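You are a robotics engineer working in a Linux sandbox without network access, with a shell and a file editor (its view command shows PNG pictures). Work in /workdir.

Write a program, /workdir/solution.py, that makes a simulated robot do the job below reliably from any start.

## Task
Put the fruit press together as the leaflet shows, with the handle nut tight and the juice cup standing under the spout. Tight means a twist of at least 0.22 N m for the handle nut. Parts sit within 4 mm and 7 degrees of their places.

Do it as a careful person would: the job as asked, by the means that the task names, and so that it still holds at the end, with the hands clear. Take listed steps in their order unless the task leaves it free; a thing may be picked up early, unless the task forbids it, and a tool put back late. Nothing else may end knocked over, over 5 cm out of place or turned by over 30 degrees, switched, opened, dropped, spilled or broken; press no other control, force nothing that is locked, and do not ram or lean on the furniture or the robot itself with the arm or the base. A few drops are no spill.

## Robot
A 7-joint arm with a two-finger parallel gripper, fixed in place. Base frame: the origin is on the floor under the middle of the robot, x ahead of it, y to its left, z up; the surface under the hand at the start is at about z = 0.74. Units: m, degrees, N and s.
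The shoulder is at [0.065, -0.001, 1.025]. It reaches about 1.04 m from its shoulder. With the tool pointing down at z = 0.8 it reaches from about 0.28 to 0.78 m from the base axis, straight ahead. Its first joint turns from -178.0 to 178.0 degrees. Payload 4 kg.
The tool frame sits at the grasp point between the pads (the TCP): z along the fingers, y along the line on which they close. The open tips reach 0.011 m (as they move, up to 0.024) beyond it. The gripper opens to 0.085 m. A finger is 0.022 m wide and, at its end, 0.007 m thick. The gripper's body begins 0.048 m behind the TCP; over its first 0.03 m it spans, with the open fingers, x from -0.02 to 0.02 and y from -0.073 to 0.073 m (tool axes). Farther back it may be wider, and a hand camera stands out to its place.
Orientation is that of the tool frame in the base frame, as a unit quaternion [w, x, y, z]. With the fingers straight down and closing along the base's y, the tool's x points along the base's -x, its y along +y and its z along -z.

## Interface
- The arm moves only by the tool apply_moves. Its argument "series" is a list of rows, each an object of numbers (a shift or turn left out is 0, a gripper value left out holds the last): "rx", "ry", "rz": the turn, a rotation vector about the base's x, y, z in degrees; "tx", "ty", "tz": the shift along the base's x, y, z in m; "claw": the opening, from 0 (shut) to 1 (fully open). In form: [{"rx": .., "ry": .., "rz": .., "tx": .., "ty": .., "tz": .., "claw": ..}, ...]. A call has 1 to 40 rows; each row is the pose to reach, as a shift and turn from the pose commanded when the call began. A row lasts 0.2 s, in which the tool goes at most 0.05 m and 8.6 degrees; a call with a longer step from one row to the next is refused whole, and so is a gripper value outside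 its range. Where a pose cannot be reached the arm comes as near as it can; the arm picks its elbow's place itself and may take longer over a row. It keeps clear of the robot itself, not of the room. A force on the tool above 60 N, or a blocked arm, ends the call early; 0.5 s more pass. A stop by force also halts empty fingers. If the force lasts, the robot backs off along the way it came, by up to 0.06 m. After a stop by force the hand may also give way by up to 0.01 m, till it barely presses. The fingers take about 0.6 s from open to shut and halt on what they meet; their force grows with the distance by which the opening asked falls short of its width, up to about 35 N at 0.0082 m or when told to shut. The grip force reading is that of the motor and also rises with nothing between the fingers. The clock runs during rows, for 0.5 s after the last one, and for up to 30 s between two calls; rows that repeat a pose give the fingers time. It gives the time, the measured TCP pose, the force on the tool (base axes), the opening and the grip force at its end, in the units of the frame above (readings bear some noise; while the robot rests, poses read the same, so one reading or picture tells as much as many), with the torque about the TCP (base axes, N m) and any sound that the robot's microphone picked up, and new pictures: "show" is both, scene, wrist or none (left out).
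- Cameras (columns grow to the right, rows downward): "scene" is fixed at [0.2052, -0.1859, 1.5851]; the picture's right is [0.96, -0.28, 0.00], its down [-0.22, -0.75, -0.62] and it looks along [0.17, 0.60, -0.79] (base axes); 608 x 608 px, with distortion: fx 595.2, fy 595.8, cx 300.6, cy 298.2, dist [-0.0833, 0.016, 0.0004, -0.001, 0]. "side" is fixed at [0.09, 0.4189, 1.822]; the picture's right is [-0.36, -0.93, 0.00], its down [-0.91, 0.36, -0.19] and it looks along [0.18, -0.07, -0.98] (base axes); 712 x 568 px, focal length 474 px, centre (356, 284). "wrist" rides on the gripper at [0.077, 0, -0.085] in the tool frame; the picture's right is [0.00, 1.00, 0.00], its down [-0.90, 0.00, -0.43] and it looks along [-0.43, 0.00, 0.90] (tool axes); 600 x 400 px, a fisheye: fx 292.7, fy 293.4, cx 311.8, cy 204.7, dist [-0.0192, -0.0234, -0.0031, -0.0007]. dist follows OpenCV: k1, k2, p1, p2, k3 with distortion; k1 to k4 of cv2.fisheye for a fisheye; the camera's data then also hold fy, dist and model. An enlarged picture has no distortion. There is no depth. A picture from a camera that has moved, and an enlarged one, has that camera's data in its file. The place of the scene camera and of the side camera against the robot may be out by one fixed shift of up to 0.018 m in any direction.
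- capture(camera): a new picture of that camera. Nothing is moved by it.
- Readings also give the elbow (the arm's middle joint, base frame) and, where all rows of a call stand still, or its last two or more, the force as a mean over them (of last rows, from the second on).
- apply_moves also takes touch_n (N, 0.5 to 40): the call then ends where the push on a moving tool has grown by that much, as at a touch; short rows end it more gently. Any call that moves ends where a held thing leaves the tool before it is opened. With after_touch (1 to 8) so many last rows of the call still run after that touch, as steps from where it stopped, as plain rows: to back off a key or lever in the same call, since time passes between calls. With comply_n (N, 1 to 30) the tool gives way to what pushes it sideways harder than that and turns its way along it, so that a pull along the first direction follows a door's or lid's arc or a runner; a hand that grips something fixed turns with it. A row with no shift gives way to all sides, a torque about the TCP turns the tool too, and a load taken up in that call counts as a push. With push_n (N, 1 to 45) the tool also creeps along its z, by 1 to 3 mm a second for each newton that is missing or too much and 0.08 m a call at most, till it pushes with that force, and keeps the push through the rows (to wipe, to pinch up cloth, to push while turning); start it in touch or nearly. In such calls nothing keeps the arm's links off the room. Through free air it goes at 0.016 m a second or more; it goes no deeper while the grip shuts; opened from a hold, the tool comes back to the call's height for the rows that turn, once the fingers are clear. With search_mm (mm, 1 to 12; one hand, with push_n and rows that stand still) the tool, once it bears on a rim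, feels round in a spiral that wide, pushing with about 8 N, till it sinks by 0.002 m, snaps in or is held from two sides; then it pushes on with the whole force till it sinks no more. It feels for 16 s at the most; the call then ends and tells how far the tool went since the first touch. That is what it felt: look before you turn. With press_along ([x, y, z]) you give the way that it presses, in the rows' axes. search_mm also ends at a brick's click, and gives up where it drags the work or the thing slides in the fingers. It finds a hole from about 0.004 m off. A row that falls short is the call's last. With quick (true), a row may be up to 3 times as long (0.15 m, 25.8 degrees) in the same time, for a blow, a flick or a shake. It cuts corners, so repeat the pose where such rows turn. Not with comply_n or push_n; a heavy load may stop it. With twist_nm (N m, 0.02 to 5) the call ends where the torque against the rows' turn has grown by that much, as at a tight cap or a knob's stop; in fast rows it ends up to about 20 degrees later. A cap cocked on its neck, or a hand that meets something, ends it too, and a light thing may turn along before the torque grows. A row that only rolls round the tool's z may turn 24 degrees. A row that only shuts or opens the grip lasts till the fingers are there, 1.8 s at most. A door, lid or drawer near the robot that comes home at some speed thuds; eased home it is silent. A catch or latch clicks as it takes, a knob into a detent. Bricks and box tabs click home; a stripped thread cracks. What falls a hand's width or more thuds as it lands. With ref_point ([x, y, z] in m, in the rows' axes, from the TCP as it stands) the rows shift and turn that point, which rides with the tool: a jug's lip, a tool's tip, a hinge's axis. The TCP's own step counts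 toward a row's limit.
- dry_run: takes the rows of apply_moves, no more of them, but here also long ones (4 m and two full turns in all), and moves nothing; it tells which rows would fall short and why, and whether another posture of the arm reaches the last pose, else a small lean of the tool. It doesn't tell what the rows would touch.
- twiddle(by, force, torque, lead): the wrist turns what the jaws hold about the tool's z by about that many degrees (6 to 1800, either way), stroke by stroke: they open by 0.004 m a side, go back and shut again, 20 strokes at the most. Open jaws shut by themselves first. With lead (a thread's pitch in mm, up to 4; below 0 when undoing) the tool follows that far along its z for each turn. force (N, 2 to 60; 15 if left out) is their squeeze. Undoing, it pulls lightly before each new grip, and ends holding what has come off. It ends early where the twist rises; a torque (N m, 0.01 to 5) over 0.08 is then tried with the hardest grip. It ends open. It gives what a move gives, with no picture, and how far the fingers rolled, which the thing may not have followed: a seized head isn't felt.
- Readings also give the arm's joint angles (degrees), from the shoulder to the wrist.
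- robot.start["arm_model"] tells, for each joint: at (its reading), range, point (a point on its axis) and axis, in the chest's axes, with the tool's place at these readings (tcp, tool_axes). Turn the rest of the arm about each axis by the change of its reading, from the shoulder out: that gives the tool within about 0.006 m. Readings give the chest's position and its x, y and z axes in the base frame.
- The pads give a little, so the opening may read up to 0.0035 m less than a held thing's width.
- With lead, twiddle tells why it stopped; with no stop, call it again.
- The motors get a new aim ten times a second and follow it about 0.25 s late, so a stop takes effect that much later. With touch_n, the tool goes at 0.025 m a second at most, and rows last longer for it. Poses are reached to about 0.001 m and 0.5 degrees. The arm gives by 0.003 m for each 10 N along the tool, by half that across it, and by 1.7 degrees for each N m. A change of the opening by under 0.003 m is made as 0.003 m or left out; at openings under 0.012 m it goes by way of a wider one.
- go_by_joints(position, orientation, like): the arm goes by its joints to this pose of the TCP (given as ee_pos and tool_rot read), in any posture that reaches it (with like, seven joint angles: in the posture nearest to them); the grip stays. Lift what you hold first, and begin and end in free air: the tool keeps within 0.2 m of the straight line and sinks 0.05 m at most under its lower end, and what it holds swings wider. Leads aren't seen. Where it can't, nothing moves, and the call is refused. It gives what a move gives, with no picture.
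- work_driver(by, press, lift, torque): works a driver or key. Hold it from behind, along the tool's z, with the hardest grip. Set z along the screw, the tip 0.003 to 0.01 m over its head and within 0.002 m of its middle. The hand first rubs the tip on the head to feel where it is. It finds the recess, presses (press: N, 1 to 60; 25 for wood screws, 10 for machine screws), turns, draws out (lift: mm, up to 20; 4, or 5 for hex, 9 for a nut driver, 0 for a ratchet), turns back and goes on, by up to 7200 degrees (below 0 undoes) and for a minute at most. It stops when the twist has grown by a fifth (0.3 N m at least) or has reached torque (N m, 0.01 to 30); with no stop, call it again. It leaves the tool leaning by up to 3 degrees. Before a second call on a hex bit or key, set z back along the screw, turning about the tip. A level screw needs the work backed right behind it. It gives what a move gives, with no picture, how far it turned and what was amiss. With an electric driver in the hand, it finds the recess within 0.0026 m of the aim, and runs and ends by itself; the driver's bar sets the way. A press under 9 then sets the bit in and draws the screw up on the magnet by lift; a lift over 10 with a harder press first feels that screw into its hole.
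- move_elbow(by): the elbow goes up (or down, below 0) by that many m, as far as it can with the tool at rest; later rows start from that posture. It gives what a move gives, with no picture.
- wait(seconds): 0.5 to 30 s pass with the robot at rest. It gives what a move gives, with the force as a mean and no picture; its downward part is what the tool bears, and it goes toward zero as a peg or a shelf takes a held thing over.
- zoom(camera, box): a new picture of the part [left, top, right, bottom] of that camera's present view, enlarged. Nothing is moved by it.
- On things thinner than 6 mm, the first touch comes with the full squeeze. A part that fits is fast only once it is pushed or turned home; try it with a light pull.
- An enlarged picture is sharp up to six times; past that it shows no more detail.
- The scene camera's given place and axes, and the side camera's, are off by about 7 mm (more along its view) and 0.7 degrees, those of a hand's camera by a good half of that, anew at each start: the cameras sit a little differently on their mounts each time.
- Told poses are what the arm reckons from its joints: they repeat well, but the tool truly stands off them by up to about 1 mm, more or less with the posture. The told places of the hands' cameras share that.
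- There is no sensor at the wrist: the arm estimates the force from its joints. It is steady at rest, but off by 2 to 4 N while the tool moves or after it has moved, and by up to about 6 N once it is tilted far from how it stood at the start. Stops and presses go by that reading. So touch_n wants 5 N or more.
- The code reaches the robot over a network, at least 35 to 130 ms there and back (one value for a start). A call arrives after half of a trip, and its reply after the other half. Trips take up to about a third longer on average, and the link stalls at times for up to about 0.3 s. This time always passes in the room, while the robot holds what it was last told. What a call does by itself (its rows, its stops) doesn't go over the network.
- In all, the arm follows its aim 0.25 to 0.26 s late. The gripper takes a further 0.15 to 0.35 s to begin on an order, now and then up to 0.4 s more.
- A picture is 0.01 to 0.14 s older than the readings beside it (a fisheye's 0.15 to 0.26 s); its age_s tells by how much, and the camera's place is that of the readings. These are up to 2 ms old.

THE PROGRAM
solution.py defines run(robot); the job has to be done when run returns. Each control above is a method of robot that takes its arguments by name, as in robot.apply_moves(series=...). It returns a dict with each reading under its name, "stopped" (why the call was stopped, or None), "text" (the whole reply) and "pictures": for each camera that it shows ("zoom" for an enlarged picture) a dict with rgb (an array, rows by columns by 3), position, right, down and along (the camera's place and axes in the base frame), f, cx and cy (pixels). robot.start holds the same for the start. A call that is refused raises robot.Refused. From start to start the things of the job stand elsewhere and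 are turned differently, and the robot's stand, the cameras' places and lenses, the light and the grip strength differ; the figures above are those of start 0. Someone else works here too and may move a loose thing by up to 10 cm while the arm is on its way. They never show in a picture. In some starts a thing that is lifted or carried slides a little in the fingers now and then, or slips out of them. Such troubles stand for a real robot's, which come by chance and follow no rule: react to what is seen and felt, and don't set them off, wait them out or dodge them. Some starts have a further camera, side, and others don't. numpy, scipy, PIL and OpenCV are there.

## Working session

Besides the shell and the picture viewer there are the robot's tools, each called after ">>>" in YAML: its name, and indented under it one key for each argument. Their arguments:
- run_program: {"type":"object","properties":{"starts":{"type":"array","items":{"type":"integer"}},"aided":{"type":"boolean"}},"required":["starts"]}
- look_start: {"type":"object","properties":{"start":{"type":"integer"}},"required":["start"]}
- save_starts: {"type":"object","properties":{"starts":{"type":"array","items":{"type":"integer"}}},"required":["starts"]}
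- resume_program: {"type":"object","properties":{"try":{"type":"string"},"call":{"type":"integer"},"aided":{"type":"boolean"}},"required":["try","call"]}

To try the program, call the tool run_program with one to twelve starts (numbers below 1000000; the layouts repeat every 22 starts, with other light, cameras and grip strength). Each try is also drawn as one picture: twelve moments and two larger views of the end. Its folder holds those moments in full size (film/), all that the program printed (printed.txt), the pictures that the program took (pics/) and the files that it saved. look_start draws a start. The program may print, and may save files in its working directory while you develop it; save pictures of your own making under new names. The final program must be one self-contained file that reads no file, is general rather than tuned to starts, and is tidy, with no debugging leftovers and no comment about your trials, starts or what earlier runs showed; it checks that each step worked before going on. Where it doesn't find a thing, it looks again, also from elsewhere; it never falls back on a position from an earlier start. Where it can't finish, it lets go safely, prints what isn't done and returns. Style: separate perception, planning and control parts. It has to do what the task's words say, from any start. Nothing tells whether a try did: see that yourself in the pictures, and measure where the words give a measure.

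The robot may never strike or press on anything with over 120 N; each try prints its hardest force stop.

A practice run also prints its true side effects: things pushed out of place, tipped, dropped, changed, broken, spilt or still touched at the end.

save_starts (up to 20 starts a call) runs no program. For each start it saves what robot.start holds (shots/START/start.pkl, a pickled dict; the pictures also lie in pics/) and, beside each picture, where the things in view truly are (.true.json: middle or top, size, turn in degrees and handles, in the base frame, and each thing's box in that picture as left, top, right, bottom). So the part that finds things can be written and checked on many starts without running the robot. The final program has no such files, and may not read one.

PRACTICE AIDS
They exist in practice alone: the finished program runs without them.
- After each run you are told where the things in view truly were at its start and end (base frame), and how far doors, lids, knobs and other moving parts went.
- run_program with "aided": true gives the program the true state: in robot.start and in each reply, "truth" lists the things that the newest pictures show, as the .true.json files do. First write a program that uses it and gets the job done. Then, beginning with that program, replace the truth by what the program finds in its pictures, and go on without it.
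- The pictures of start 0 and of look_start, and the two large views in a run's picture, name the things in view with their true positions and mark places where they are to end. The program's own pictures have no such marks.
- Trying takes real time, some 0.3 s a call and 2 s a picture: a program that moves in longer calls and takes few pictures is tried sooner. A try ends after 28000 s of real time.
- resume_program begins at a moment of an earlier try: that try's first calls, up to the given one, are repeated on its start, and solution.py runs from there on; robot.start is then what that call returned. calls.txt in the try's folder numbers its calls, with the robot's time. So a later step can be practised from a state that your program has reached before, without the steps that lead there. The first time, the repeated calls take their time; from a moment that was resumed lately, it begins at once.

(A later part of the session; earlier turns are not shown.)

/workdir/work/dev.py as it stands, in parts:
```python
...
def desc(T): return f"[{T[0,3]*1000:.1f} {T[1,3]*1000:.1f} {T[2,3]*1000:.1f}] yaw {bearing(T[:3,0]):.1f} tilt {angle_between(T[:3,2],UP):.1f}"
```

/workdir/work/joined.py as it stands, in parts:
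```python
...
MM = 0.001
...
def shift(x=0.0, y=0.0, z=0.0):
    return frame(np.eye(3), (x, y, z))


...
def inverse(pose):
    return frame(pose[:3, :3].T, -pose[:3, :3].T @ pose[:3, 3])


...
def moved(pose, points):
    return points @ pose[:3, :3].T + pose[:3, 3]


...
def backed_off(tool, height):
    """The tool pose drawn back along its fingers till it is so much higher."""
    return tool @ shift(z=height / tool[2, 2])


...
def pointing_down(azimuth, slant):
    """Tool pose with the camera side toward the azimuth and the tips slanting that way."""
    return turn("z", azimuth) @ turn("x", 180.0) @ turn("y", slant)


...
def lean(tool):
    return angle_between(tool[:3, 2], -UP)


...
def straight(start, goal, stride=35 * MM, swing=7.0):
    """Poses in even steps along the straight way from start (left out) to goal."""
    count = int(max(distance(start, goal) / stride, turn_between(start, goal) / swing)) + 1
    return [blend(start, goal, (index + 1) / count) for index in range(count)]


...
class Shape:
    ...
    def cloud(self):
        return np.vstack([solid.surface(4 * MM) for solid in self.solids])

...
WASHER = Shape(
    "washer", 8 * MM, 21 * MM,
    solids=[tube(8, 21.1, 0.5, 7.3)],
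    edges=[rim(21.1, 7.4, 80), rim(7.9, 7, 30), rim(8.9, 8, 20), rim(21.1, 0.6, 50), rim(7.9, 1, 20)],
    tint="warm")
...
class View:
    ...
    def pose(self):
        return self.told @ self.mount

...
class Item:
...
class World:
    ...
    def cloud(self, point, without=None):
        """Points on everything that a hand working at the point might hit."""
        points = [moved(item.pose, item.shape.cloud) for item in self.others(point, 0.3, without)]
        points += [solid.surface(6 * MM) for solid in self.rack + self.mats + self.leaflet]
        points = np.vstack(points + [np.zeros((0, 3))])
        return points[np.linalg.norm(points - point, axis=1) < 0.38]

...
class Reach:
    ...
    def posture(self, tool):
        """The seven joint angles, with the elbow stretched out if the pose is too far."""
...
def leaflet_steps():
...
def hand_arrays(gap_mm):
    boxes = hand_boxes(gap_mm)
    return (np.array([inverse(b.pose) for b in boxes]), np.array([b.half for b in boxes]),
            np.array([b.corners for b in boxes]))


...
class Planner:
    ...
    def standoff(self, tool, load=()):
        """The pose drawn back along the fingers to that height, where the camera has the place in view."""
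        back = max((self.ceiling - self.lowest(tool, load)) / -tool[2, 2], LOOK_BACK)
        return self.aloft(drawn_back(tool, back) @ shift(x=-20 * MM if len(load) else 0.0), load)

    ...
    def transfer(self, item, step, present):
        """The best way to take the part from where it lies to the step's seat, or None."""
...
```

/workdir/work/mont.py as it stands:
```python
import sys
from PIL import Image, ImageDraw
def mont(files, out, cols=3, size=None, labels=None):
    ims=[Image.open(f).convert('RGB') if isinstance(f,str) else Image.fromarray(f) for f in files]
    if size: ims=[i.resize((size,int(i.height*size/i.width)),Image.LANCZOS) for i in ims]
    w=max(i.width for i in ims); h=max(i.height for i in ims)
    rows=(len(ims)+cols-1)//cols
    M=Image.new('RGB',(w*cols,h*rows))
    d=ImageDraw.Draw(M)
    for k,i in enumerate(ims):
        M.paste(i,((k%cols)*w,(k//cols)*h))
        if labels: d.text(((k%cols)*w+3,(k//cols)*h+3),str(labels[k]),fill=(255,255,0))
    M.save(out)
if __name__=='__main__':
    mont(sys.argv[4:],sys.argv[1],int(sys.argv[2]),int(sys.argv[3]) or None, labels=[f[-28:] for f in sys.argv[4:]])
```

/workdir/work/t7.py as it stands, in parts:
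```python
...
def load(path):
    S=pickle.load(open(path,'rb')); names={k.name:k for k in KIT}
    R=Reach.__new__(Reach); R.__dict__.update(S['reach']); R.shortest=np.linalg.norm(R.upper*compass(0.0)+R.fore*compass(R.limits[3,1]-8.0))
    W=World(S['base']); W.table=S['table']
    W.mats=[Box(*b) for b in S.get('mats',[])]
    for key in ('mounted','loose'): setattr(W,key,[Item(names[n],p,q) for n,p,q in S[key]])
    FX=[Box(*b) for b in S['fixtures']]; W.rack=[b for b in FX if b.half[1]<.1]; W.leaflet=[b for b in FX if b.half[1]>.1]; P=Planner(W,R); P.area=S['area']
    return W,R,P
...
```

```bash
cd /workdir; cat src/d_find.py; cat work/dev.py; ls runs/030_start5003/pics | sed -n 1,400p | grep -E "^35[0-9]|^36[0-2]"
```

```text
# ======================================================================================
# Perception: finding things, and keeping track of them
# ======================================================================================

TABLE_GUESS = 0.74
CONVINCING = 0.45       # support above which a fit near an expected pose is believed

TINTS = {
    "": lambda light, a, b: True,
    "red": lambda light, a, b: (a > 16) & (a > 0.9 * b) & (b > 0),
    "warm": lambda light, a, b: (a > -0.08 * light) & ((a < 0.8 * b) & (b > 4) | (light > 62)),     # or in glare
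    "grey": lambda light, a, b: (np.abs(a) < 7) & (b < 11),
    "teal": lambda light, a, b: (a < -0.12 * light) & (b < -0.3 * a),
    "pale": lambda light, a, b: (light > 35) & (a > -0.09 * light) & (b < 0.12 * light),
}


def tinted(tint, lab):
    return TINTS[tint](*np.moveaxis(lab, -1, 0))


@dataclass(eq=False)
class Item:
    shape: Shape
    pose: np.ndarray
    quality: float = 1.0

    @property
    def centre(self):
        return moved(self.pose, self.shape.middle)

    @property
    def hull(self):
        return moved(self.pose, self.shape.hull)

    @property
    def solids(self):
        return [solid.at(self.pose) for solid in self.shape.solids]

    @property
    def end_for_end(self):
        return self.pose @ shift(z=self.shape.height) @ turn("y", 180.0)

    def descriptions(self):
        """The poses to plan with. Either end of a lying stave may count as its top; a round part may roll."""
        if tilt(self.pose) < 30.0:
            return [self.pose]
        if self.shape.period:
            return [self.pose, self.end_for_end] if self.shape is STAVE else [self.pose]
        return [self.pose @ turn("z", bearing(self.pose[2, :2]))]

    def overlaps(self, other):
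        return np.linalg.norm(self.centre - other.centre) < 0.8 * (self.shape.radius + other.shape.radius)


def red_pan(view, table):
    """Roughly where the press's red pan stands, or None if the view shows no such patch."""
    count, _, stats, middles = cv2.connectedComponentsWithStats(tinted("red", view.lab).astype(np.uint8))
    if count < 2:
        return None
    largest = stats[1:, cv2.CC_STAT_AREA].argmax() + 1
    point = view.on_level(middles[largest], table + PAN_FLOOR)
    return point if stats[largest, cv2.CC_STAT_AREA] * view.pixel_size(point) ** 2 > (60 * MM) ** 2 else None


def spot_base(view, table, mounted=()):
    """The best fit of the press base anywhere in the view; mounted are the solids on it, in its frame."""
    rims = np.vstack(BASE.edges[:2])[::2]
    guesses = [guess for _, pose in TopView.whole(view, table + PAN_FLOOR).spot(rims, [shift(z=table)], 1)
               for guess in best_yaw(BASE, pose, view, 4)]
    fits = [locate(BASE, guess, [view], spread(3, 6, 0.3, 2), [solid.at(guess) for solid in mounted], tries=1)
            for guess in guesses]
    return max(fits, key=lambda fit: fit.support, default=Fit(np.eye(4), 0.0))


def top_outline(shape, pose):
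    """Some of the edges that show from straight above. The ring's slots are left out, so any turn of it will do."""
    if shape is RING:
        return np.vstack(shape.edges[:2])[::2]
    eye = moved(inverse(pose), pose[:3, 3] + UP)
    edges = shape.outline(eye)
    shown = ~np.any([solid.cuts(edges[:, :3], eye, -0.4 * MM) for solid in shape.solids], axis=0)
    edges = edges[shown & (moved(pose, edges[:, :3])[:, 2] > moved(pose, shape.hull)[:, 2].min() + 3 * MM)]
    return edges[::len(edges) // 80 + 1]


def standing(shape):
    """The turns in which a part is looked for when it stands upright."""
    return [turn("z", yaw) for yaw in np.arange(0.0, 1.0 if shape is RING else shape.period or 1.0, 9.0)]


def sightings(top, shape, turns, level, count):
    """Where the top view suggests the part, resting at the level in one of the turns: (score, item) pairs."""
    poses = [shape.resting(rotation, level) for rotation in turns]
    return [(score, Item(shape, pose)) for score, pose in top.spot(top_outline(shape, poses[0]), poses, count)]


def judge(shape, fit, view):
    """How credible a fit is: by its edges, by how much of it shows and by its colour."""
    pixels = view.project(moved(fit.pose, shape.pivot + 0.85 * (shape.edges[0][::3, :3] - shape.pivot)))
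    colour = np.median(view.sample(view.lab, pixels[None])[0], axis=0)
    shown = min(fit.seen / (0.4 * len(shape.outline(moved(inverse(fit.pose), view.eye)))), 1.0)
    return (fit.support + fit.weakest) / 2 * shown * (1.0 if tinted(shape.tint, colour) else 0.6)


def examine(item, view, scatter, blockers):
    """The sighting fitted to the view, with its quality."""
    shape = item.shape
    guess = best_yaw(shape, item.pose, view)[0] if shape is RING else item.pose
    fit = locate(shape, guess, [view], scatter, blockers, tries=1)
    return Item(shape, fit.pose, judge(shape, fit, view))


def detect(view, shapes, level, blockers=()):
    """The parts of the given shapes that the view shows standing at about that level."""
    top, found = TopView.whole(view, level + 0.02), []
    candidates = chain(*(sightings(top, shape, standing(shape), level, 2 * KIT[shape] + 1) for shape in shapes))
    for score, item in sorted(candidates, key=lambda pair: -pair[0]):
        if score > 0.3 and not any(item.overlaps(other) and other.quality > 0.75 for other in found):
            scatter = spread(2, 2, 0.5, 5) if item.shape is STAVE else spread(2, 4, 5, 5)
            found.append(examine(item, view, scatter, blockers))
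    return [item for item in found if item.quality > 0.5 and abs(item.hull[:, 2].min() - level) < 14 * MM]


def relocate(item, views, blockers, slack):
    """A known part's fit, within some mm of slack: it rests flat unless a tilted pose fits clearly better."""
    shape, side = item.shape, nearest_axis(item.pose[2, :3])
    flat = swung(item.pose, item.pose[:3, :3] @ side, UP, item.centre)
    scatter = np.r_[np.full(3, slack * MM), np.radians(1.4 * slack * np.abs(side) + 0.05)]
    fit = locate(shape, flat, views, scatter, blockers)
    if fit.support < 0.78:
        tilted = locate(shape, item.pose, views, spread(slack, slack, 1.7 * slack, 1.4 * slack), blockers)
        return tilted if tilted.support > fit.support + 0.06 else fit
    return fit


def locate_held(shape, grip, view, blockers):
    """The fit of a part that the tool was last known to hold at the grip pose, in the part's frame."""
    near, far = spread(1.2, 1.2, 2.5, 2), spread(4, 5, 9, 5)
    if shape is STAVE:      # with its faces flat on the pads it can do little but slide and swivel between them
        across = nearest_axis(grip[:3, 1])
        grip = shift(*across * (across @ (shape.middle - grip[:3, 3]))) @ swung(grip, grip[:3, 1], across, grip[:3, 3])
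        fixed = np.r_[across != 0, across == 0]
        near, far = (np.where(fixed, spread(0.8, 0.8, 0.8, 0.8), scatter) for scatter in (near, far))
    guess = view.tool @ inverse(grip)
    fit = locate(shape, guess, [view], near, blockers)
    if fit.support < 0.7:
        slid = locate(shape, guess, [view], far, blockers)
        return slid if slid.support > fit.support + 0.05 else fit
    return fit


def sits_as(item, fit):
    """Whether the fit shows the part upright in the place where it belongs."""
    offset = (moved(fit.pose, item.shape.middle) - item.centre) * [1.0, 1.0, 0.7]     # height is the least certain
    return fit.support > 0.5 and np.linalg.norm(offset) < 3.5 * MM and tilt(fit.pose) < 6.5


def find_leaflet(views, guess):
    """The leaflet's solids, placed where they cover the most pale pixels; none if it isn't in the views."""
    across, along = np.meshgrid(np.linspace(-1.15, 1.15, 16), np.linspace(-1.2, 1.0, 14))
    points = moved(LEAFLET.pose, np.c_[0 * across.ravel(), across.ravel(), along.ravel()] * LEAFLET.half)
    signs = np.where(np.maximum(np.abs(across), np.abs(along)).ravel() <= 1.0, 1.0, -1.0)
    masks = [cv2.blur(np.where(tinted("pale", view.lab), 1.0, -1.0).astype(np.float32), (15, 15)) for view in views]
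    random, best, score = np.random.default_rng(0), guess, 0.0
    for scale in (1.0, 0.4, 0.15, 0.05):
        trials = [nudged(best, change) for change in random.normal(size=(400, 6)) * spread(100, 0, 0, 15) * scale]
        placed = np.array([moved(pose, points) for pose in trials])
        scores = sum(view.sample(mask, view.project(placed).clip(-9, 9999)) @ signs for view, mask in zip(views, masks))
        if scores.max() > score:
            best, score = trials[scores.argmax()], scores.max()
    return [LEAFLET.at(best)] if score > 0.2 * len(points) else []


def find_mats(views, world):
    """The tops of the mats that the parts are laid out on, taken a little low."""
    cell, middle, level = 2 * MM, world.base.centre, world.table + MAT_THICKNESS
    x, y = np.meshgrid(*[np.arange(value - 0.6, value + 0.6, cell) for value in middle[:2]])
    points = np.dstack([x, y, np.full(x.shape, level)])
    votes = sum(view.sample(np.where(tinted("teal", view.lab), 1.0, -1.0).astype(np.float32),
                            view.project(points).clip(-9, 9999)) for view in views)
    count, patches = cv2.connectedComponents(cv2.morphologyEx(np.uint8(votes > 0), cv2.MORPH_OPEN, np.ones((5, 5))))
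    for item in world.loose_parts(RING) + world.loose_parts(HOOP):      # their green is too like the mats'
        patches[np.linalg.norm(points - item.centre, axis=2) < 1.5 * item.shape.radius] = 0
    patches = [np.float32(points[patches == label, :2]) for label in range(1, count)]
    outlines = [cv2.minAreaRect(patch) for patch in patches if len(patch) * cell ** 2 > 0.1 ** 2]
    return [Box(shift(x, y, level - 2 * MM) @ turn("z", yaw), np.r_[size, 0.0] / 2) for (x, y), size, yaw in outlines]


class World:
    """What the robot believes about the table."""

    def __init__(self, base_pose):
        self.table = base_pose[2, 3]
        self.base = Item(BASE, levelled(base_pose, self.table))
        self.mounted, self.loose = [], []
        self.rack, self.mats, self.leaflet = [], [], []     # solids
        self.misses = []        # tool poses from which gripping has failed

    @property
    def items(self):
        return [self.base] + self.mounted + self.loose

    def anchor(self, shape):
        return next(item for item in [self.base] + self.mounted if item.shape is shape)

    def move_press(self, anchor, pose):
        """One part of the press has been seen at this pose; the rest goes with it."""
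        change = pose @ inverse(anchor.pose)
        for item in [self.base] + self.mounted:
            item.pose = rigid(change @ item.pose)

    def level_press(self):
        self.move_press(self.base, levelled(self.base.pose, self.table))

    def loose_parts(self, shape):
        return [item for item in self.loose if item.shape is shape]

    def merge(self, found):
        """Take in sightings. Where they clash, or there are too many of a kind, the more credible stay."""
        candidates, self.loose = self.loose + found, []
        for item in sorted(candidates, key=lambda item: -item.quality):
            taken = any(item.overlaps(other) for other in self.loose)
            if not taken and len(self.loose_parts(item.shape)) < KIT[item.shape]:
                self.loose.append(item)

    def has_room_for(self, item, slack):
        """Whether a part can be where it seems to be: above the table, and not inside anything known."""
        points = moved(item.pose, item.shape.cloud[::5])
        inside = np.any([points[:, 2] < self.table - slack]
                        + [solid.cuts(points, points, -slack / 2) for solid in self.blockers(item.centre)], axis=0)
        twin = any(other.shape is item.shape and np.linalg.norm(other.centre - item.centre) < 14 * MM
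                   for other in self.mounted + self.loose)
        return inside.mean() < 0.12 and not twin

    def bears(self, item):
        """Whether there is anything for the part to rest on."""
        gap = cdist(item.hull, self.cloud(item.centre)).min(initial=item.hull[:, 2].min() - self.table - BOARD_TOP)
        return gap < 14 * MM

    def others(self, point, radius, without):
        items = [item for item in self.items if without is None or not np.allclose(item.centre, without.centre)]
        return [item for item in items if np.linalg.norm((item.centre - point)[:2]) < radius + 2 * item.shape.radius]

    def blockers(self, point, without=None):
        """The solids that may hide something at the point from a camera above."""
        return [solid for item in self.others(point, 0.1, without) for solid in item.solids]

    def cloud(self, point, without=None):
        """Points on everything that a hand working at the point might hit."""
        points = [moved(item.pose, item.shape.cloud) for item in self.others(point, 0.3, without)]
        points += [solid.surface(6 * MM) for solid in self.rack + self.mats + self.leaflet]
        points = np.vstack(points + [np.zeros((0, 3))])
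        return points[np.linalg.norm(points - point, axis=1) < 0.38]

    def neighbours(self, item):
        """The loose parts that leave no room for a finger beside this one."""
        near = [other for other in self.others(item.centre, 0.08, item) if other in self.loose]
        return [other for other in near if cdist(other.hull, moved(item.pose, item.shape.cloud)).min() < 25 * MM]

    def free_spots(self):
        """Places on the mats, each with the room that there is round it."""
        for mat in self.mats:
            points = self.cloud(mat.pose[:3, 3])
            points = points[points[:, 2] > self.table + MAT_THICKNESS + MM, :2]
            for spot in Box(np.eye(4), (mat.half - 50 * MM).clip(min=0.0)).surface(25 * MM):
                spot = np.r_[moved(mat.pose, spot)[:2], self.table + MAT_THICKNESS]
                yield spot, np.linalg.norm(points - spot[:2], axis=1).min(initial=0.1)
"""loads the source parts into one namespace for offline tests"""
import glob,sys,pickle,time
sys.path.insert(0,'/workdir/work')
import types
S=types.ModuleType('S'); sys.modules['S']=S
exec(compile(''.join(open(f).read() for f in sorted(glob.glob('/workdir/src/[a-y]_*.py'))),'/workdir/work/joined.py','exec'),S.__dict__)
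open('/workdir/work/joined.py','w').write(''.join(open(f).read() for f in sorted(glob.glob('/workdir/src/[a-y]_*.py'))))
globals().update({k:v for k,v in S.__dict__.items() if not k.startswith('__')})
from mont import mont
np.set_printoptions(precision=4,suppress=True,linewidth=160)
def rgb_of(view): return (np.clip(cv2.cvtColor(view.lab,cv2.COLOR_Lab2RGB),0,1)*255).astype('u1')
def overlay(view,items,blockers=(),im=None):
    im=rgb_of(view) if im is None else im
    for shape,pose in items:
        m=match(shape,pose,view,blockers,2.0); r=misfit(view,m,pose)
        for u,w,e in zip(view.project(moved(pose,m[0])),m[3],r):
            cv2.circle(im,(int(u[0]*8),int(u[1]*8)),9,(255,255,0) if w>.4 and abs(e)<1.3 else (255,0,255),-1,cv2.LINE_AA,3)
    return im
def desc(T): return f"[{T[0,3]*1000:.1f} {T[1,3]*1000:.1f} {T[2,3]*1000:.1f}] yaw {bearing(T[:3,0]):.1f} tilt {angle_between(T[:3,2],UP):.1f}"
352_zoom.json
352_zoom.png
358_zoom.json
358_zoom.png
359_zoom.json
359_zoom.png
361_zoom.json
361_zoom.png
362_zoom.json
362_zoom.png
```

```bash
cd /workdir/work; cat > t40.py <<'E'
from t7 import *
import json
W,R,P=load('../runs/030_start5003/state17.pkl')
for b in W.leaflet: print('leaflet',desc(b.pose),b.half); print((b.corners*1000).round())
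w=Item(WASHER,shift(.3784,.7457,.7394)); 
step=leaflet_steps()[17]
pres=shift(.33,.65,1.05)@pointing_down(68,20)
p=P.transfer(w,step,pres)
g=w.pose@p.hold.pose
print(p.cost,lean(g),R.posture(g).round())
cl=W.cloud(w.centre)
so=P.standoff(g); print('standoff',desc(so),R.posture(so).round())
for t in straight(so,backed_off(g,p.hold.depth+12*MM),25*MM)+[g]:
    inv,hal,cor=hand_arrays(56)
    pts=moved(inverse(t),cl)
    out=np.abs(pts@inv[:,:3,:3].transpose(0,2,1)+inv[:,None,:3,3])-hal[:,None]
    room=np.sqrt((out.clip(min=0)**2).sum(2).min(1))
    print(desc(t),R.posture(t).round(),room.argmin(),round(room.min()*1000,1))
E
python3 t40.py; cd ..; python3 work/mont.py work/m.png 2 600 runs/030_start5003/pics/352_zoom.png runs/030_start5003/pics/358_zoom.png runs/030_start5003/pics/359_zoom.png runs/030_start5003/pics/361_zoom.png; grep -il leaflet runs/030_start5003/*; cat runs/030_start5003/printed.txt | cut -c1-300
```

```text
leaflet [548.8 536.5 867.4] yaw 45.1 tilt 30.0 [0.002  0.21   0.1485]
[[644. 334. 740.]
 [749. 440. 997.]
 [646. 337. 738.]
 [751. 442. 995.]
 [346. 631. 740.]
 [451. 736. 997.]
 [349. 633. 738.]
 [454. 739. 995.]]
3.854503655455974 27.000000000224908 [ 68.  67.   0.  50.   6.  36. -13.]
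standoff [320.2 644.9 994.5] yaw 60.0 tilt 153.0 [ 70.  37.   0.  69.   6.  47. -13.]
[325.4 653.8 973.4] yaw 60.0 tilt 153.0 [ 70.  40.   0.  69.   6.  45. -13.] 0 85.9
[330.5 662.8 952.3] yaw 60.0 tilt 153.0 [ 70.  42.   0.  68.   6.  43. -13.] 0 66.9
[335.7 671.7 931.2] yaw 60.0 tilt 153.0 [ 70.  45.   0.  67.   7.  42. -13.] 0 48.1
[340.9 680.7 910.1] yaw 60.0 tilt 153.0 [ 69.  47.   0.  66.   7.  40. -13.] 0 30.2
[346.0 689.6 889.1] yaw 60.0 tilt 153.0 [ 69.  50.   0.  65.   7.  39. -13.] 2 15.7
[351.2 698.6 868.0] yaw 60.0 tilt 153.0 [ 69.  53.   0.  63.   7.  38. -13.] 2 5.6
[356.4 707.5 846.9] yaw 60.0 tilt 153.0 [ 69.  55.   0.  61.   7.  37. -13.] 4 0.0
[361.5 716.5 825.8] yaw 60.0 tilt 153.0 [ 69.  58.   0.  59.   7.  36. -13.] 4 0.0
[366.7 725.4 804.7] yaw 60.0 tilt 153.0 [ 69.  61.   0.  56.   7.  36. -13.] 8 0.0
[371.9 734.4 783.6] yaw 60.0 tilt 153.0 [ 68.  65.   0.  53.   7.  36. -13.] 8 0.0
[376.5 742.3 765.6] yaw 60.0 tilt 153.0 [ 68.  67.   0.  50.   6.  36. -13.] 13 3.0
runs/030_start5003/solution.py
Trying again: the washer isn't where it was seen.
Trying again: the arm stopped in row 11: the force on the tool passed its limit at 60 N (the readings are from after the stop); the commanded pose is now the measured one.
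The press is assembled, the handle nut is tight and the cup stands under the spout.grep: runs/030_start5003/cases: Is a directory
grep: runs/030_start5003/film: Is a directory
grep: runs/030_start5003/fits: Is a directory
grep: runs/030_start5003/pics: Is a directory
```

View /workdir/work/m.png

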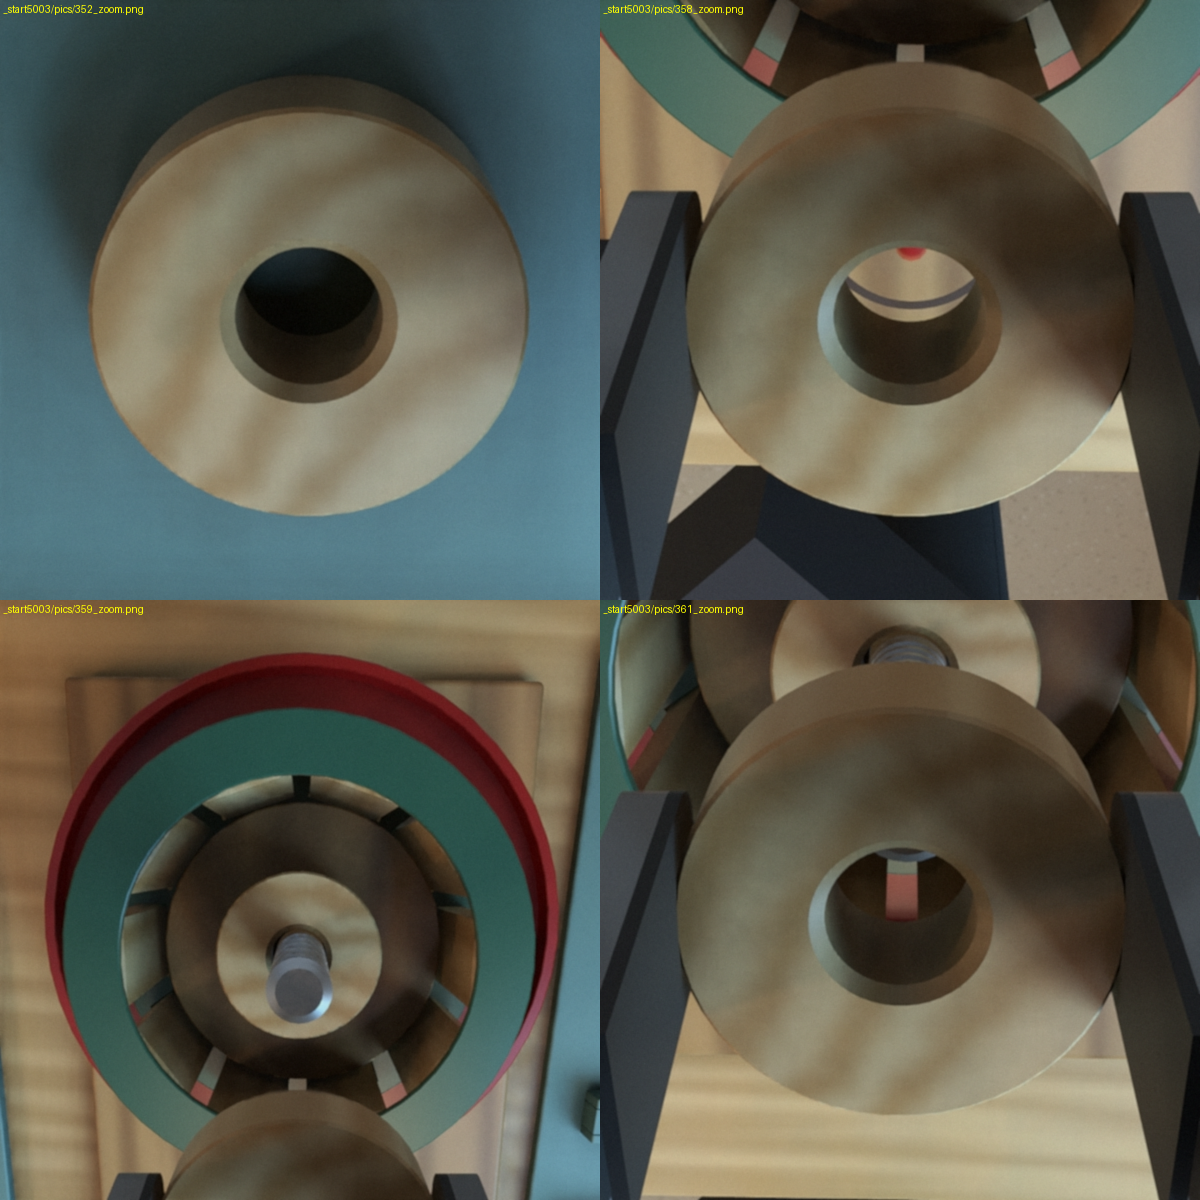

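```bash
cd /workdir; grep -n "STEP" runs/030_start127/log.txt | head -14; awk 'NR>=75 && NR<=175' runs/030_start127/log.txt | cut -c1-210
```

```text
4:[87|c26] STEP 0 socket ring
21:[129|c44] STEP 1 drain disc
36:[171|c62] STEP 2 stave
52:[203|c80] STEP 3 stave
68:[237|c98] STEP 4 stave
83:[272|c116] STEP 5 stave
141:[419|c173] STEP 6 stave
156:[452|c191] STEP 7 stave
171:[487|c209] STEP 8 stave
318:[837|c344] STEP 9 stave
334:[871|c362] STEP 10 stave
350:[906|c380] STEP 11 stave
365:[942|c399] STEP 12 top hoop
384:[976|c417] STEP 13 pressing plate
[262|c110]   v033 held stave [553.6 485.8 838.1] y-95.6 t0.3 s0.83/0.83 n45 d[0.0, 0.4, -0.0] r[0.2, 0.0, 0.0]
[262|c111]   v034 refit_press ring [501.1 491.2 812.3] y138.3 t0.0 s0.73/0.73 n138 d[-0.1, 0.1, 0.5] r[-0.0, -0.0, 0.0]
[262|c111]     seen e[0.3, 0.7, 22.8] r[0.2, -0.1, 0.1]
[262|c111]   place L27+ w10 dep19 d0 c1.5 q [27, 47, -18, 68, -8, 48, 52]
[262|c111]     pre  e[0.3, 0.7, 22.8] r[0.2, -0.1, 0.1]
[267|c112]     post e[-0.3, 0.5, 0.4] r[0.3, -0.1, 0.1] False
[267|c112]   lowered True h 0.4 F[-0.1, -2.3, 4.0]
[272|c116]   v035 inspect stave [553.6 486.0 816.7] y-95.7 t0.2 s0.93/0.93 n72 d[0.6, 0.1, 1.4] r[-0.2, -0.0, -0.0]
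[272|c116] STEP 5 stave
[278|c118]   v036 rerefit stave [544.7 204.1 750.3] y136.7 t0.1 s0.90/0.90 n100 d[0.3, -0.3, 2.2] r[0.1, 0.1, -0.3]
[281|c120]   v037 rerefit stave [545.2 204.4 748.9] y136.8 t0.7 s0.93/0.93 n76 d[-0.1, -0.3, -1.3] r[0.5, -0.4, 0.1]
[281|c120]   plan L27+ w10 dep19 d0 c1.6 tw 0.0 q [64, 42, 37, 97, 3, 42, -81]
[286|c122]   gripped gap 10.1 force 26.1 F[-0.6, 0.0, -1.0]
[293|c125]   v038 held stave [391.2 520.5 964.5] y-167.8 t4.9 s0.77/0.77 n41 d[-0.5, 0.3, 1.5] r[-0.5, -4.7, -0.2]
[293|c126]   v039 refit_press ring [501.3 491.7 812.3] y138.3 t0.1 s0.81/0.81 n272 d[0.1, 0.6, 0.5] r[0.0, 0.1, 0.0]
[297|c128]   v040 held stave [489.7 543.6 836.6] y-167.9 t0.2 s0.74/0.74 n42 d[-0.0, -0.6, -0.0] r[-0.4, -0.0, -0.2]
[297|c129]   v041 refit_press ring [501.0 491.0 812.1] y138.3 t0.1 s0.68/0.68 n110 d[-0.2, -0.8, 0.2] r[0.0, 0.1, -0.0]
[297|c129]     seen e[-0.2, -0.8, 21.6] r[0.0, -0.1, -0.2]
[297|c129]   place L32+ w10 dep19 d0 c0.2 q [75, 45, 24, 74, 9, 42, -54]
[297|c129]     pre  e[-0.2, -0.8, 21.6] r[0.0, -0.1, -0.2]
[297|c130]   ! apply_moves {'touch_n': 16.0} contact_force: [0.9, 0.3, -0.2] | finger_gap: 0.0101 | joint angles: [75.1, 45.8, 24.4, 75.5, 9.3, 39.4, -55.1] | stopped in row 17: the force on the tool changed by
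[302|c130]     post e[-0.5, -1.0, 11.3] r[-0.1, 0.3, -0.2] True
[302|c130]   lowered False h 11.3 F[0.9, 0.3, -0.2]
[307|c133]   v042 held stave [382.5 517.4 966.3] y-167.7 t0.2 s0.79/0.79 n42 d[0.4, -0.6, -0.6] r[-0.3, 0.0, -0.1]
[307|c134]   v043 refit_press ring [501.1 491.6 812.9] y138.2 t0.0 s0.81/0.81 n271 d[0.2, 0.6, 1.1] r[0.0, 0.0, -0.1]
[311|c136]   v044 held stave [490.7 541.2 837.8] y-167.8 t0.2 s0.76/0.76 n41 d[-0.0, 0.3, 0.1] r[-0.7, 0.0, -0.3]
[311|c137]   v045 refit_press ring [501.2 491.3 812.1] y138.2 t0.0 s0.75/0.75 n98 d[0.2, -0.3, 0.3] r[-0.0, -0.0, 0.1]
[311|c137]     seen e[-0.3, -0.4, 23.1] r[-0.2, -0.1, 0.0]
[311|c137]   place L32+ w10 dep19 d0 c0.2 q [74, 45, 23, 74, 11, 41, -55]
[311|c137]     pre  e[-0.3, -0.4, 23.1] r[-0.2, -0.1, 0.0]
[311|c138]   ! apply_moves {'touch_n': 16.0} contact_force: [-0.6, -2.2, 2.3] | finger_gap: 0.0101 | joint angles: [74.3, 45.6, 23.0, 75.2, 10.7, 39.9, -55.8] | stopped in row 16: the force on the tool changed 
[316|c138]     post e[-0.1, -0.7, 11.7] r[-0.1, 0.0, -0.1] True
[316|c138]   lowered False h 11.7 F[-0.6, -2.2, 2.3]
[316|c139]   ! apply_moves {'push_n': 10.0, 'search_mm': 3.0, 'press_along': [0.0, 0.0, -1.0]} contact_force: [2.3, -1.1, 6.8] | mean force: [0.22, -1.77, 7.93] | finger_gap: 0.0101 | joint angles: [74.6, 45.8,
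[333|c139]   worked False h 9.6 e[-0.8, -0.5, 9.7] r[-0.4, 0.3, -0.6]
[337|c142]   v046 held stave [381.3 517.1 967.7] y-167.7 t0.3 s0.80/0.80 n42 d[0.3, 0.4, -1.5] r[-0.3, -0.3, -0.4]
[337|c143]   v047 refit_press ring [501.4 490.7 812.4] y138.4 t0.0 s0.80/0.80 n275 d[0.1, -0.7, 0.6] r[-0.0, 0.0, 0.2]
[342|c145]   v048 held stave [491.2 541.6 837.7] y-167.3 t0.4 s0.78/0.78 n42 d[0.1, 0.5, -0.2] r[-0.4, -0.0, -0.5]
[342|c146]   v049 refit_press ring [501.5 490.5 812.1] y138.5 t0.0 s0.74/0.74 n95 d[0.2, -0.2, 0.3] r[-0.0, -0.0, 0.1]
[342|c146]     seen e[-1.0, -0.3, 22.5] r[0.1, 0.3, 0.2]
[342|c146]   place L32+ w10 dep19 d0 c0.2 q [74, 45, 22, 75, 12, 41, -56]
[342|c146]     pre  e[-1.0, -0.3, 22.5] r[0.1, 0.3, 0.2]
[342|c147]   ! apply_moves {'touch_n': 16.0} contact_force: [1.1, -1.8, -1.0] | finger_gap: 0.0101 | joint angles: [74.0, 45.5, 22.1, 76.0, 12.5, 38.8, -57.1] | stopped in row 16: the force on the tool changed 
[347|c147]     post e[-0.3, -0.6, 11.1] r[-0.2, 0.3, 0.3] True
[347|c147]   lowered False h 11.1 F[1.1, -1.8, -1.0]
[347|c148]   ! apply_moves {'push_n': 10.0, 'search_mm': 3.0, 'press_along': [0.0, 0.0, -1.0]} contact_force: [-0.2, 2.1, 5.6] | mean force: [0.46, -0.96, 6.94] | finger_gap: 0.0101 | joint angles: [74.0, 45.5,
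[364|c148]   worked False h 9.6 e[-0.9, -0.8, 9.6] r[-0.7, 0.3, -0.2]
[364|c148]   X place the stave doesn't go in
[364|c148]   > set_aside
[370|c151]   v050 held stave [281.2 646.2 969.7] y-107.5 t3.7 s0.76/0.76 n44 d[1.5, -0.6, -2.8] r[-0.7, 3.2, -0.8]
[373|c152]     pre  e[-1.0, -0.1, 80.3] r[0.1, 0.3, 0.2]
[379|c153]     post e[-1.9, -0.6, 0.8] r[0.2, 0.6, 0.2] False
[390|c157]   v051 rerefit stave [629.4 213.2 749.7] y136.3 t0.1 s0.81/0.81 n98 d[-1.6, -1.1, 2.7] r[-0.1, -0.0, 0.2]
[393|c159]   v052 rerefit stave [629.6 213.1 748.9] y136.8 t0.0 s0.88/0.88 n62 d[0.2, -0.1, -0.8] r[-0.0, -0.0, 0.5]
[393|c159]   plan L27+ w10 dep19 d0 c1.5 tw 0.0 q [53, 48, 31, 81, 4, 49, -79]
[398|c161]   gripped gap 10.1 force 25.9 F[-0.1, -2.4, -1.9]
[405|c164]   v053 held stave [397.8 520.8 966.5] y-167.8 t0.2 s0.76/0.76 n45 d[-0.0, 0.3, 0.2] r[-0.1, -0.0, 0.1]
[405|c165]   v054 refit_press ring [501.0 491.2 812.6] y138.8 t0.1 s0.80/0.80 n287 d[-0.5, 0.7, 0.8] r[-0.0, 0.1, 0.3]
[409|c167]   v055 held stave [489.7 542.6 838.2] y-166.9 t0.2 s0.77/0.77 n45 d[0.0, 0.3, -0.0] r[-0.1, 0.0, 0.1]
[409|c168]   v056 refit_press ring [501.1 491.1 812.3] y138.8 t0.0 s0.74/0.74 n93 d[0.2, -0.0, 0.5] r[0.0, 0.0, 0.0]
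[409|c168]     seen e[-0.3, -0.8, 22.9] r[-0.1, 0.2, 0.3]
[409|c168]   place L27+ w10 dep19 d0 c1.5 q [68, 45, 16, 70, 10, 48, -52]
[409|c168]     pre  e[-0.3, -0.8, 22.9] r[-0.1, 0.2, 0.3]
[414|c169]     post e[-0.6, -0.6, 0.3] r[-0.1, 0.1, 0.2] False
[414|c169]   lowered True h 0.3 F[0.9, -1.7, 3.6]
[419|c173]   v057 inspect stave [487.1 543.1 816.9] y-166.8 t2.0 s0.88/0.88 n73 d[0.0, 0.8, 1.5] r[0.4, 2.0, 0.3]
[419|c173] STEP 6 stave
[423|c175]   v058 rerefit stave [317.7 767.5 748.8] y-107.5 t0.1 s0.86/0.86 n105 d[-0.4, 0.3, 0.3] r[0.0, 0.0, 0.0]
[426|c177]   v059 rerefit stave [317.4 767.5 748.9] y-107.9 t0.5 s0.91/0.91 n76 d[0.2, -0.2, 0.0] r[0.2, 0.4, -0.4]
[426|c177]   plan L27+ w10 dep19 d0 c1.1 tw 0.0 q [68, 58, -8, 54, 9, 42, -4]
[431|c179]   gripped gap 10.1 force 25.8 F[0.2, -3.4, 0.6]
[438|c182]   v060 held stave [477.6 384.9 966.2] y-130.7 t0.3 s0.78/0.78 n45 d[-0.1, 0.3, 0.3] r[0.0, 0.0, -0.0]
[438|c183]   v061 refit_press ring [501.0 491.3 812.5] y138.8 t0.1 s0.78/0.78 n223 d[-0.2, 0.2, 0.7] r[-0.1, -0.0, -0.0]
[442|c185]   v062 held stave [540.6 457.0 837.4] y-131.2 t0.3 s0.81/0.81 n45 d[0.0, 0.4, -0.0] r[-0.0, 0.0, 0.0]
[442|c186]   v063 refit_press ring [501.3 490.7 812.4] y138.7 t0.1 s0.70/0.70 n93 d[0.3, -0.5, 0.6] r[-0.1, -0.1, -0.0]
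[442|c186]     seen e[-0.5, -0.3, 21.9] r[0.1, 0.1, 0.1]
[442|c186]   place L27+ w10 dep19 d0 c1.1 q [38, 37, -6, 85, 2, 31, 5]
[442|c186]     pre  e[-0.5, -0.3, 21.9] r[0.1, 0.1, 0.1]
[447|c187]     post e[-0.3, 0.1, -0.0] r[-0.0, 0.1, 0.1] False
[447|c187]   lowered True h -0.1 F[-0.9, -1.5, 3.3]
[452|c191]   v064 inspect stave [539.8 456.0 816.6] y-131.2 t0.9 s0.89/0.89 n72 d[0.4, 0.2, 1.1] r[-0.4, 0.7, 0.1]
[452|c191] STEP 7 stave
[457|c193]   v065 rerefit stave [585.1 166.1 748.9] y136.7 t0.1 s0.85/0.85 n106 d[0.0, 1.4, 0.9] r[-0.1, -0.1, -0.3]
[460|c195]   v066 rerefit stave [584.8 165.8 748.8] y136.8 t0.1 s0.85/0.85 n62 d[-0.3, -0.2, -0.2] r[-0.1, -0.1, 0.1]
[460|c195]   plan L27+ w10 dep19 d0 c1.4 tw 0.0 q [54, 42, 32, 95, 8, 40, -80]
[465|c197]   gripped gap 10.1 force 25.6 F[-1.2, -1.1, -1.4]
[473|c200]   v067 held stave [399.6 454.9 966.7] y-131.4 t0.4 s0.74/0.74 n46 d[0.2, 0.4, 0.0] r[0.4, -0.2, 0.1]
[473|c201]   v068 refit_press ring [501.4 491.3 812.4] y138.8 t0.0 s0.79/0.79 n198 d[0.0, 0.8, 0.6] r[0.0, 0.0, 0.1]
[477|c203]   v069 held stave [463.4 525.9 837.6] y-131.4 t0.2 s0.79/0.79 n46 d[0.1, 0.4, -0.1] r[0.3, 0.0, 0.0]
[477|c204]   v070 refit_press ring [501.4 491.5 812.0] y139.4 t0.2 s0.56/0.56 n49 d[0.1, 0.2, 0.2] r[-0.1, 0.1, 0.6]
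[477|c204]     seen e[-1.3, 0.6, 22.5] r[-0.1, 0.3, -0.9]
[477|c204]   place L27+ w10 dep19 d0 c1.4 q [55, 36, 2, 86, 3, 30, -8]
[477|c204]     pre  e[-1.3, 0.6, 22.5] r[-0.1, 0.3, -0.9]
[482|c205]     post e[0.1, 0.3, 0.7] r[0.0, -0.1, 0.0] False
[482|c205]   lowered True h 0.7 F[0.6, -3.6, 2.9]
[487|c209]   v071 inspect stave [461.8 524.8 816.2] y-130.6 t0.8 s0.72/0.72 n72 d[0.7, -1.2, 1.2] r[0.6, 0.6, -0.1]
[487|c209] STEP 8 stave
[492|c211]   v072 rerefit stave [669.6 175.6 749.1] y136.6 t0.1 s0.81/0.81 n97 d[-2.3, -0.7, 3.0] r[-0.1, -0.1, 0.3]
[495|c213]   v073 rerefit stave [669.9 175.8 748.6] y136.8 t0.6 s0.93/0.93 n76 d[-0.2, -0.4, -0.4] r[0.3, -0.4, 0.2]
[495|c213]   plan L27+ w10 dep19 d0 c1.4 tw 0.0 q [48, 50, 34, 78, 0, 48, -70]
[500|c215]   gripped gap 10.1 force 26.0 F[1.8, -0.3, 1.3]
```

```bash
cd /workdir; awk 'NR>=176 && NR<=317' runs/030_start127/log.txt | grep -E "held|lowered|worked|X |> |plan|place L" | cut -c1-150; f=runs/030_start127/fits; python3 work/mont.py work/m.png 3 500 $f/v038.jpg $f/v040.jpg $f/v046.jpg $f/v050.jpg $f/v053.jpg $f/v055.jpg
```

```text
[507|c218]   v074 held stave [415.7 418.1 964.6] y-166.9 t5.1 s0.77/0.77 n41 d[-0.9, 0.4, 1.4] r[-0.4, -5.0, -0.1]
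[511|c221]   v076 held stave [513.1 441.5 837.1] y-167.1 t0.1 s0.76/0.76 n41 d[0.1, 0.4, -0.1] r[-0.4, 0.0, -0.0]
[511|c222]   place L32+ w10 dep19 d0 c0.2 q [68, 36, 22, 92, 14, 29, -50]
[516|c223]   lowered False h 10.4 F[0.2, -2.5, -0.3]
[520|c226]   v078 held stave [405.0 416.1 966.6] y-167.4 t0.2 s0.77/0.77 n42 d[0.2, -0.6, -0.3] r[-0.4, 0.0, -0.1]
[524|c229]   v080 held stave [513.8 439.5 837.0] y-166.9 t0.2 s0.77/0.77 n41 d[-0.0, 0.3, 0.1] r[-0.3, -0.0, -0.2]
[524|c230]   place L32+ w10 dep19 d0 c0.2 q [67, 36, 21, 92, 16, 29, -52]
[529|c231]   lowered False h 11.4 F[-0.6, 0.6, -0.3]
[546|c232]   worked False h 9.7 e[-2.3, -0.5, 9.8] r[-0.6, 0.7, -1.1]
[550|c235]   v082 held stave [405.5 414.6 968.7] y-166.7 t0.2 s0.79/0.79 n42 d[0.7, 0.5, -1.8] r[0.1, -0.2, -0.2]
[554|c238]   v084 held stave [516.7 441.9 838.5] y-167.5 t3.9 s0.81/0.81 n45 d[0.6, 0.5, -0.9] r[0.4, 3.6, 0.1]
[554|c239]   place L32+ w10 dep19 d0 c0.2 q [68, 36, 21, 92, 17, 29, -54]
[559|c240]   lowered False h 10.8 F[-0.6, -2.8, 1.5]
[576|c241]   worked False h 9.3 e[-1.0, 0.2, 9.4] r[-0.5, 0.8, 0.6]
[576|c241]   X place the stave doesn't go in
[576|c241]   > set_aside
[582|c244]   v086 held stave [279.5 647.0 968.8] y-107.9 t4.0 s0.79/0.79 n46 d[0.9, 0.5, -2.4] r[0.4, 4.0, 0.1]
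[600|c252]   plan L27+ w10 dep19 d0 c1.2 tw 0.0 q [68, 58, -9, 54, 10, 42, -4]
[612|c257]   v089 held stave [414.4 419.4 965.5] y-167.3 t5.0 s0.78/0.78 n42 d[-0.7, -0.6, 1.5] r[-0.0, -5.0, -0.2]
[616|c260]   v091 held stave [512.6 439.0 837.6] y-167.4 t0.1 s0.75/0.75 n41 d[0.1, 0.4, -0.1] r[-0.2, 0.0, -0.3]
[616|c261]   place L32+ w10 dep19 d0 c0.2 q [65, 35, 16, 92, 21, 30, -57]
[621|c262]   lowered False h 10.2 F[-0.3, -1.3, 0.2]
[625|c265]   v093 held stave [404.8 415.4 966.0] y-167.8 t0.4 s0.79/0.79 n42 d[0.4, -0.6, -0.4] r[-0.3, 0.1, -0.2]
[630|c268]   v095 held stave [511.7 439.7 837.1] y-167.7 t0.3 s0.76/0.76 n42 d[0.0, -0.6, -0.0] r[-0.1, -0.0, -0.1]
[630|c269]   place L32+ w10 dep19 d0 c0.2 q [64, 36, 15, 92, 22, 31, -58]
[634|c270]   lowered False h 10.9 F[-0.6, 0.1, 1.8]
[651|c271]   worked False h 8.6 e[-1.2, -0.9, 8.6] r[-0.7, 0.5, -0.8]
[656|c274]   v097 held stave [403.7 416.3 967.7] y-167.6 t0.6 s0.78/0.78 n41 d[0.3, -0.6, -1.8] r[0.2, -0.4, 0.0]
[660|c277]   v099 held stave [512.5 438.5 837.0] y-167.4 t0.4 s0.77/0.77 n43 d[0.1, 0.5, -0.2] r[-0.3, -0.0, -0.5]
[660|c278]   place L32+ w10 dep19 d0 c0.2 q [65, 36, 16, 92, 23, 30, -59]
[665|c279]   lowered False h 10.0 F[-0.1, 2.0, 0.7]
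[682|c280]   worked False h 8.2 e[0.9, -0.9, 8.3] r[-0.3, 0.7, -0.2]
[682|c280]   X place the stave doesn't go in
[682|c280]   > set_aside
[688|c283]   v101 held stave [278.5 642.0 968.0] y-108.3 t0.1 s0.68/0.68 n42 d[0.4, 0.4, -1.7] r[0.1, -0.3, 0.3]
[688|c283]   v101 held stave [280.7 648.3 969.8] y-107.9 t5.0 s0.76/0.76 n55 d[1.2, 0.9, -2.9] r[0.5, 4.9, 0.2]
[706|c291]   plan L27+ w10 dep19 d0 c1.2 tw 0.0 q [66, 58, -12, 54, 14, 42, -6]
[718|c296]   v104 held stave [414.1 418.3 964.7] y-167.4 t5.3 s0.75/0.75 n41 d[-1.2, 0.4, 1.4] r[-0.2, -5.1, -0.4]
[722|c299]   v106 held stave [512.1 440.4 837.0] y-167.4 t0.3 s0.72/0.72 n41 d[-0.0, 0.4, 0.0] r[0.0, -0.0, -0.3]
[722|c300]   place L32+ w10 dep19 d0 c0.2 q [63, 35, 13, 92, 24, 31, -60]
[727|c301]   lowered False h 10.4 F[-0.2, -0.5, -0.8]
[731|c304]   v108 held stave [404.8 415.3 966.2] y-167.6 t0.9 s0.77/0.77 n41 d[0.0, 0.4, -0.1] r[-0.7, -0.0, -0.5]
[735|c307]   v110 held stave [518.8 442.1 838.5] y-167.9 t4.9 s0.80/0.80 n44 d[0.8, 0.3, -1.2] r[-0.3, 5.0, -0.1]
[735|c308]   place L32+ w10 dep19 d0 c0.2 q [63, 35, 13, 92, 24, 31, -60]
[740|c309]   lowered False h 10.9 F[0.8, -2.1, 0.7]
[757|c310]   worked False h 8.9 e[-1.5, -0.2, 8.9] r[-1.0, 0.6, -1.6]
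[762|c313]   v112 held stave [404.5 414.3 969.8] y-167.1 t0.4 s0.79/0.79 n43 d[1.2, 0.5, -2.5] r[-0.3, -0.2, -0.4]
[766|c316]   v114 held stave [517.9 443.6 839.0] y-167.3 t4.0 s0.81/0.81 n44 d[0.6, 0.4, -0.9] r[0.3, 3.8, 0.0]
[766|c317]   place L32+ w10 dep19 d0 c0.3 q [63, 36, 14, 92, 25, 30, -60]
[771|c318]   lowered False h 11.4 F[0.2, 0.3, -0.8]
[788|c319]   worked False h 10.1 e[-0.7, 0.2, 10.2] r[-0.4, 1.0, 0.5]
[788|c319]   X place the stave doesn't go in
[788|c319]   > set_aside
[794|c322]   v116 held stave [279.8 646.0 969.4] y-108.1 t3.2 s0.80/0.80 n45 d[1.1, 0.5, -2.3] r[0.4, 3.0, 0.1]
[812|c330]   plan L27+ w10 dep19 d0 c1.2 tw 0.0 q [66, 58, -13, 54, 16, 42, -7]
[823|c335]   v119 held stave [421.6 419.8 966.2] y-167.1 t0.4 s0.81/0.81 n45 d[-0.0, 0.4, 0.5] r[-0.0, -0.0, 0.0]
[827|c338]   v121 held stave [512.9 440.6 836.2] y-167.7 t0.2 s0.79/0.79 n45 d[-0.0, 0.4, -0.0] r[-0.0, -0.0, 0.0]
[827|c339]   place L27+ w10 dep19 d0 c1.2 q [58, 36, 8, 87, 20, 38, -53]
[832|c340]   lowered True h 0.3 F[-1.0, 0.8, 3.3]
```

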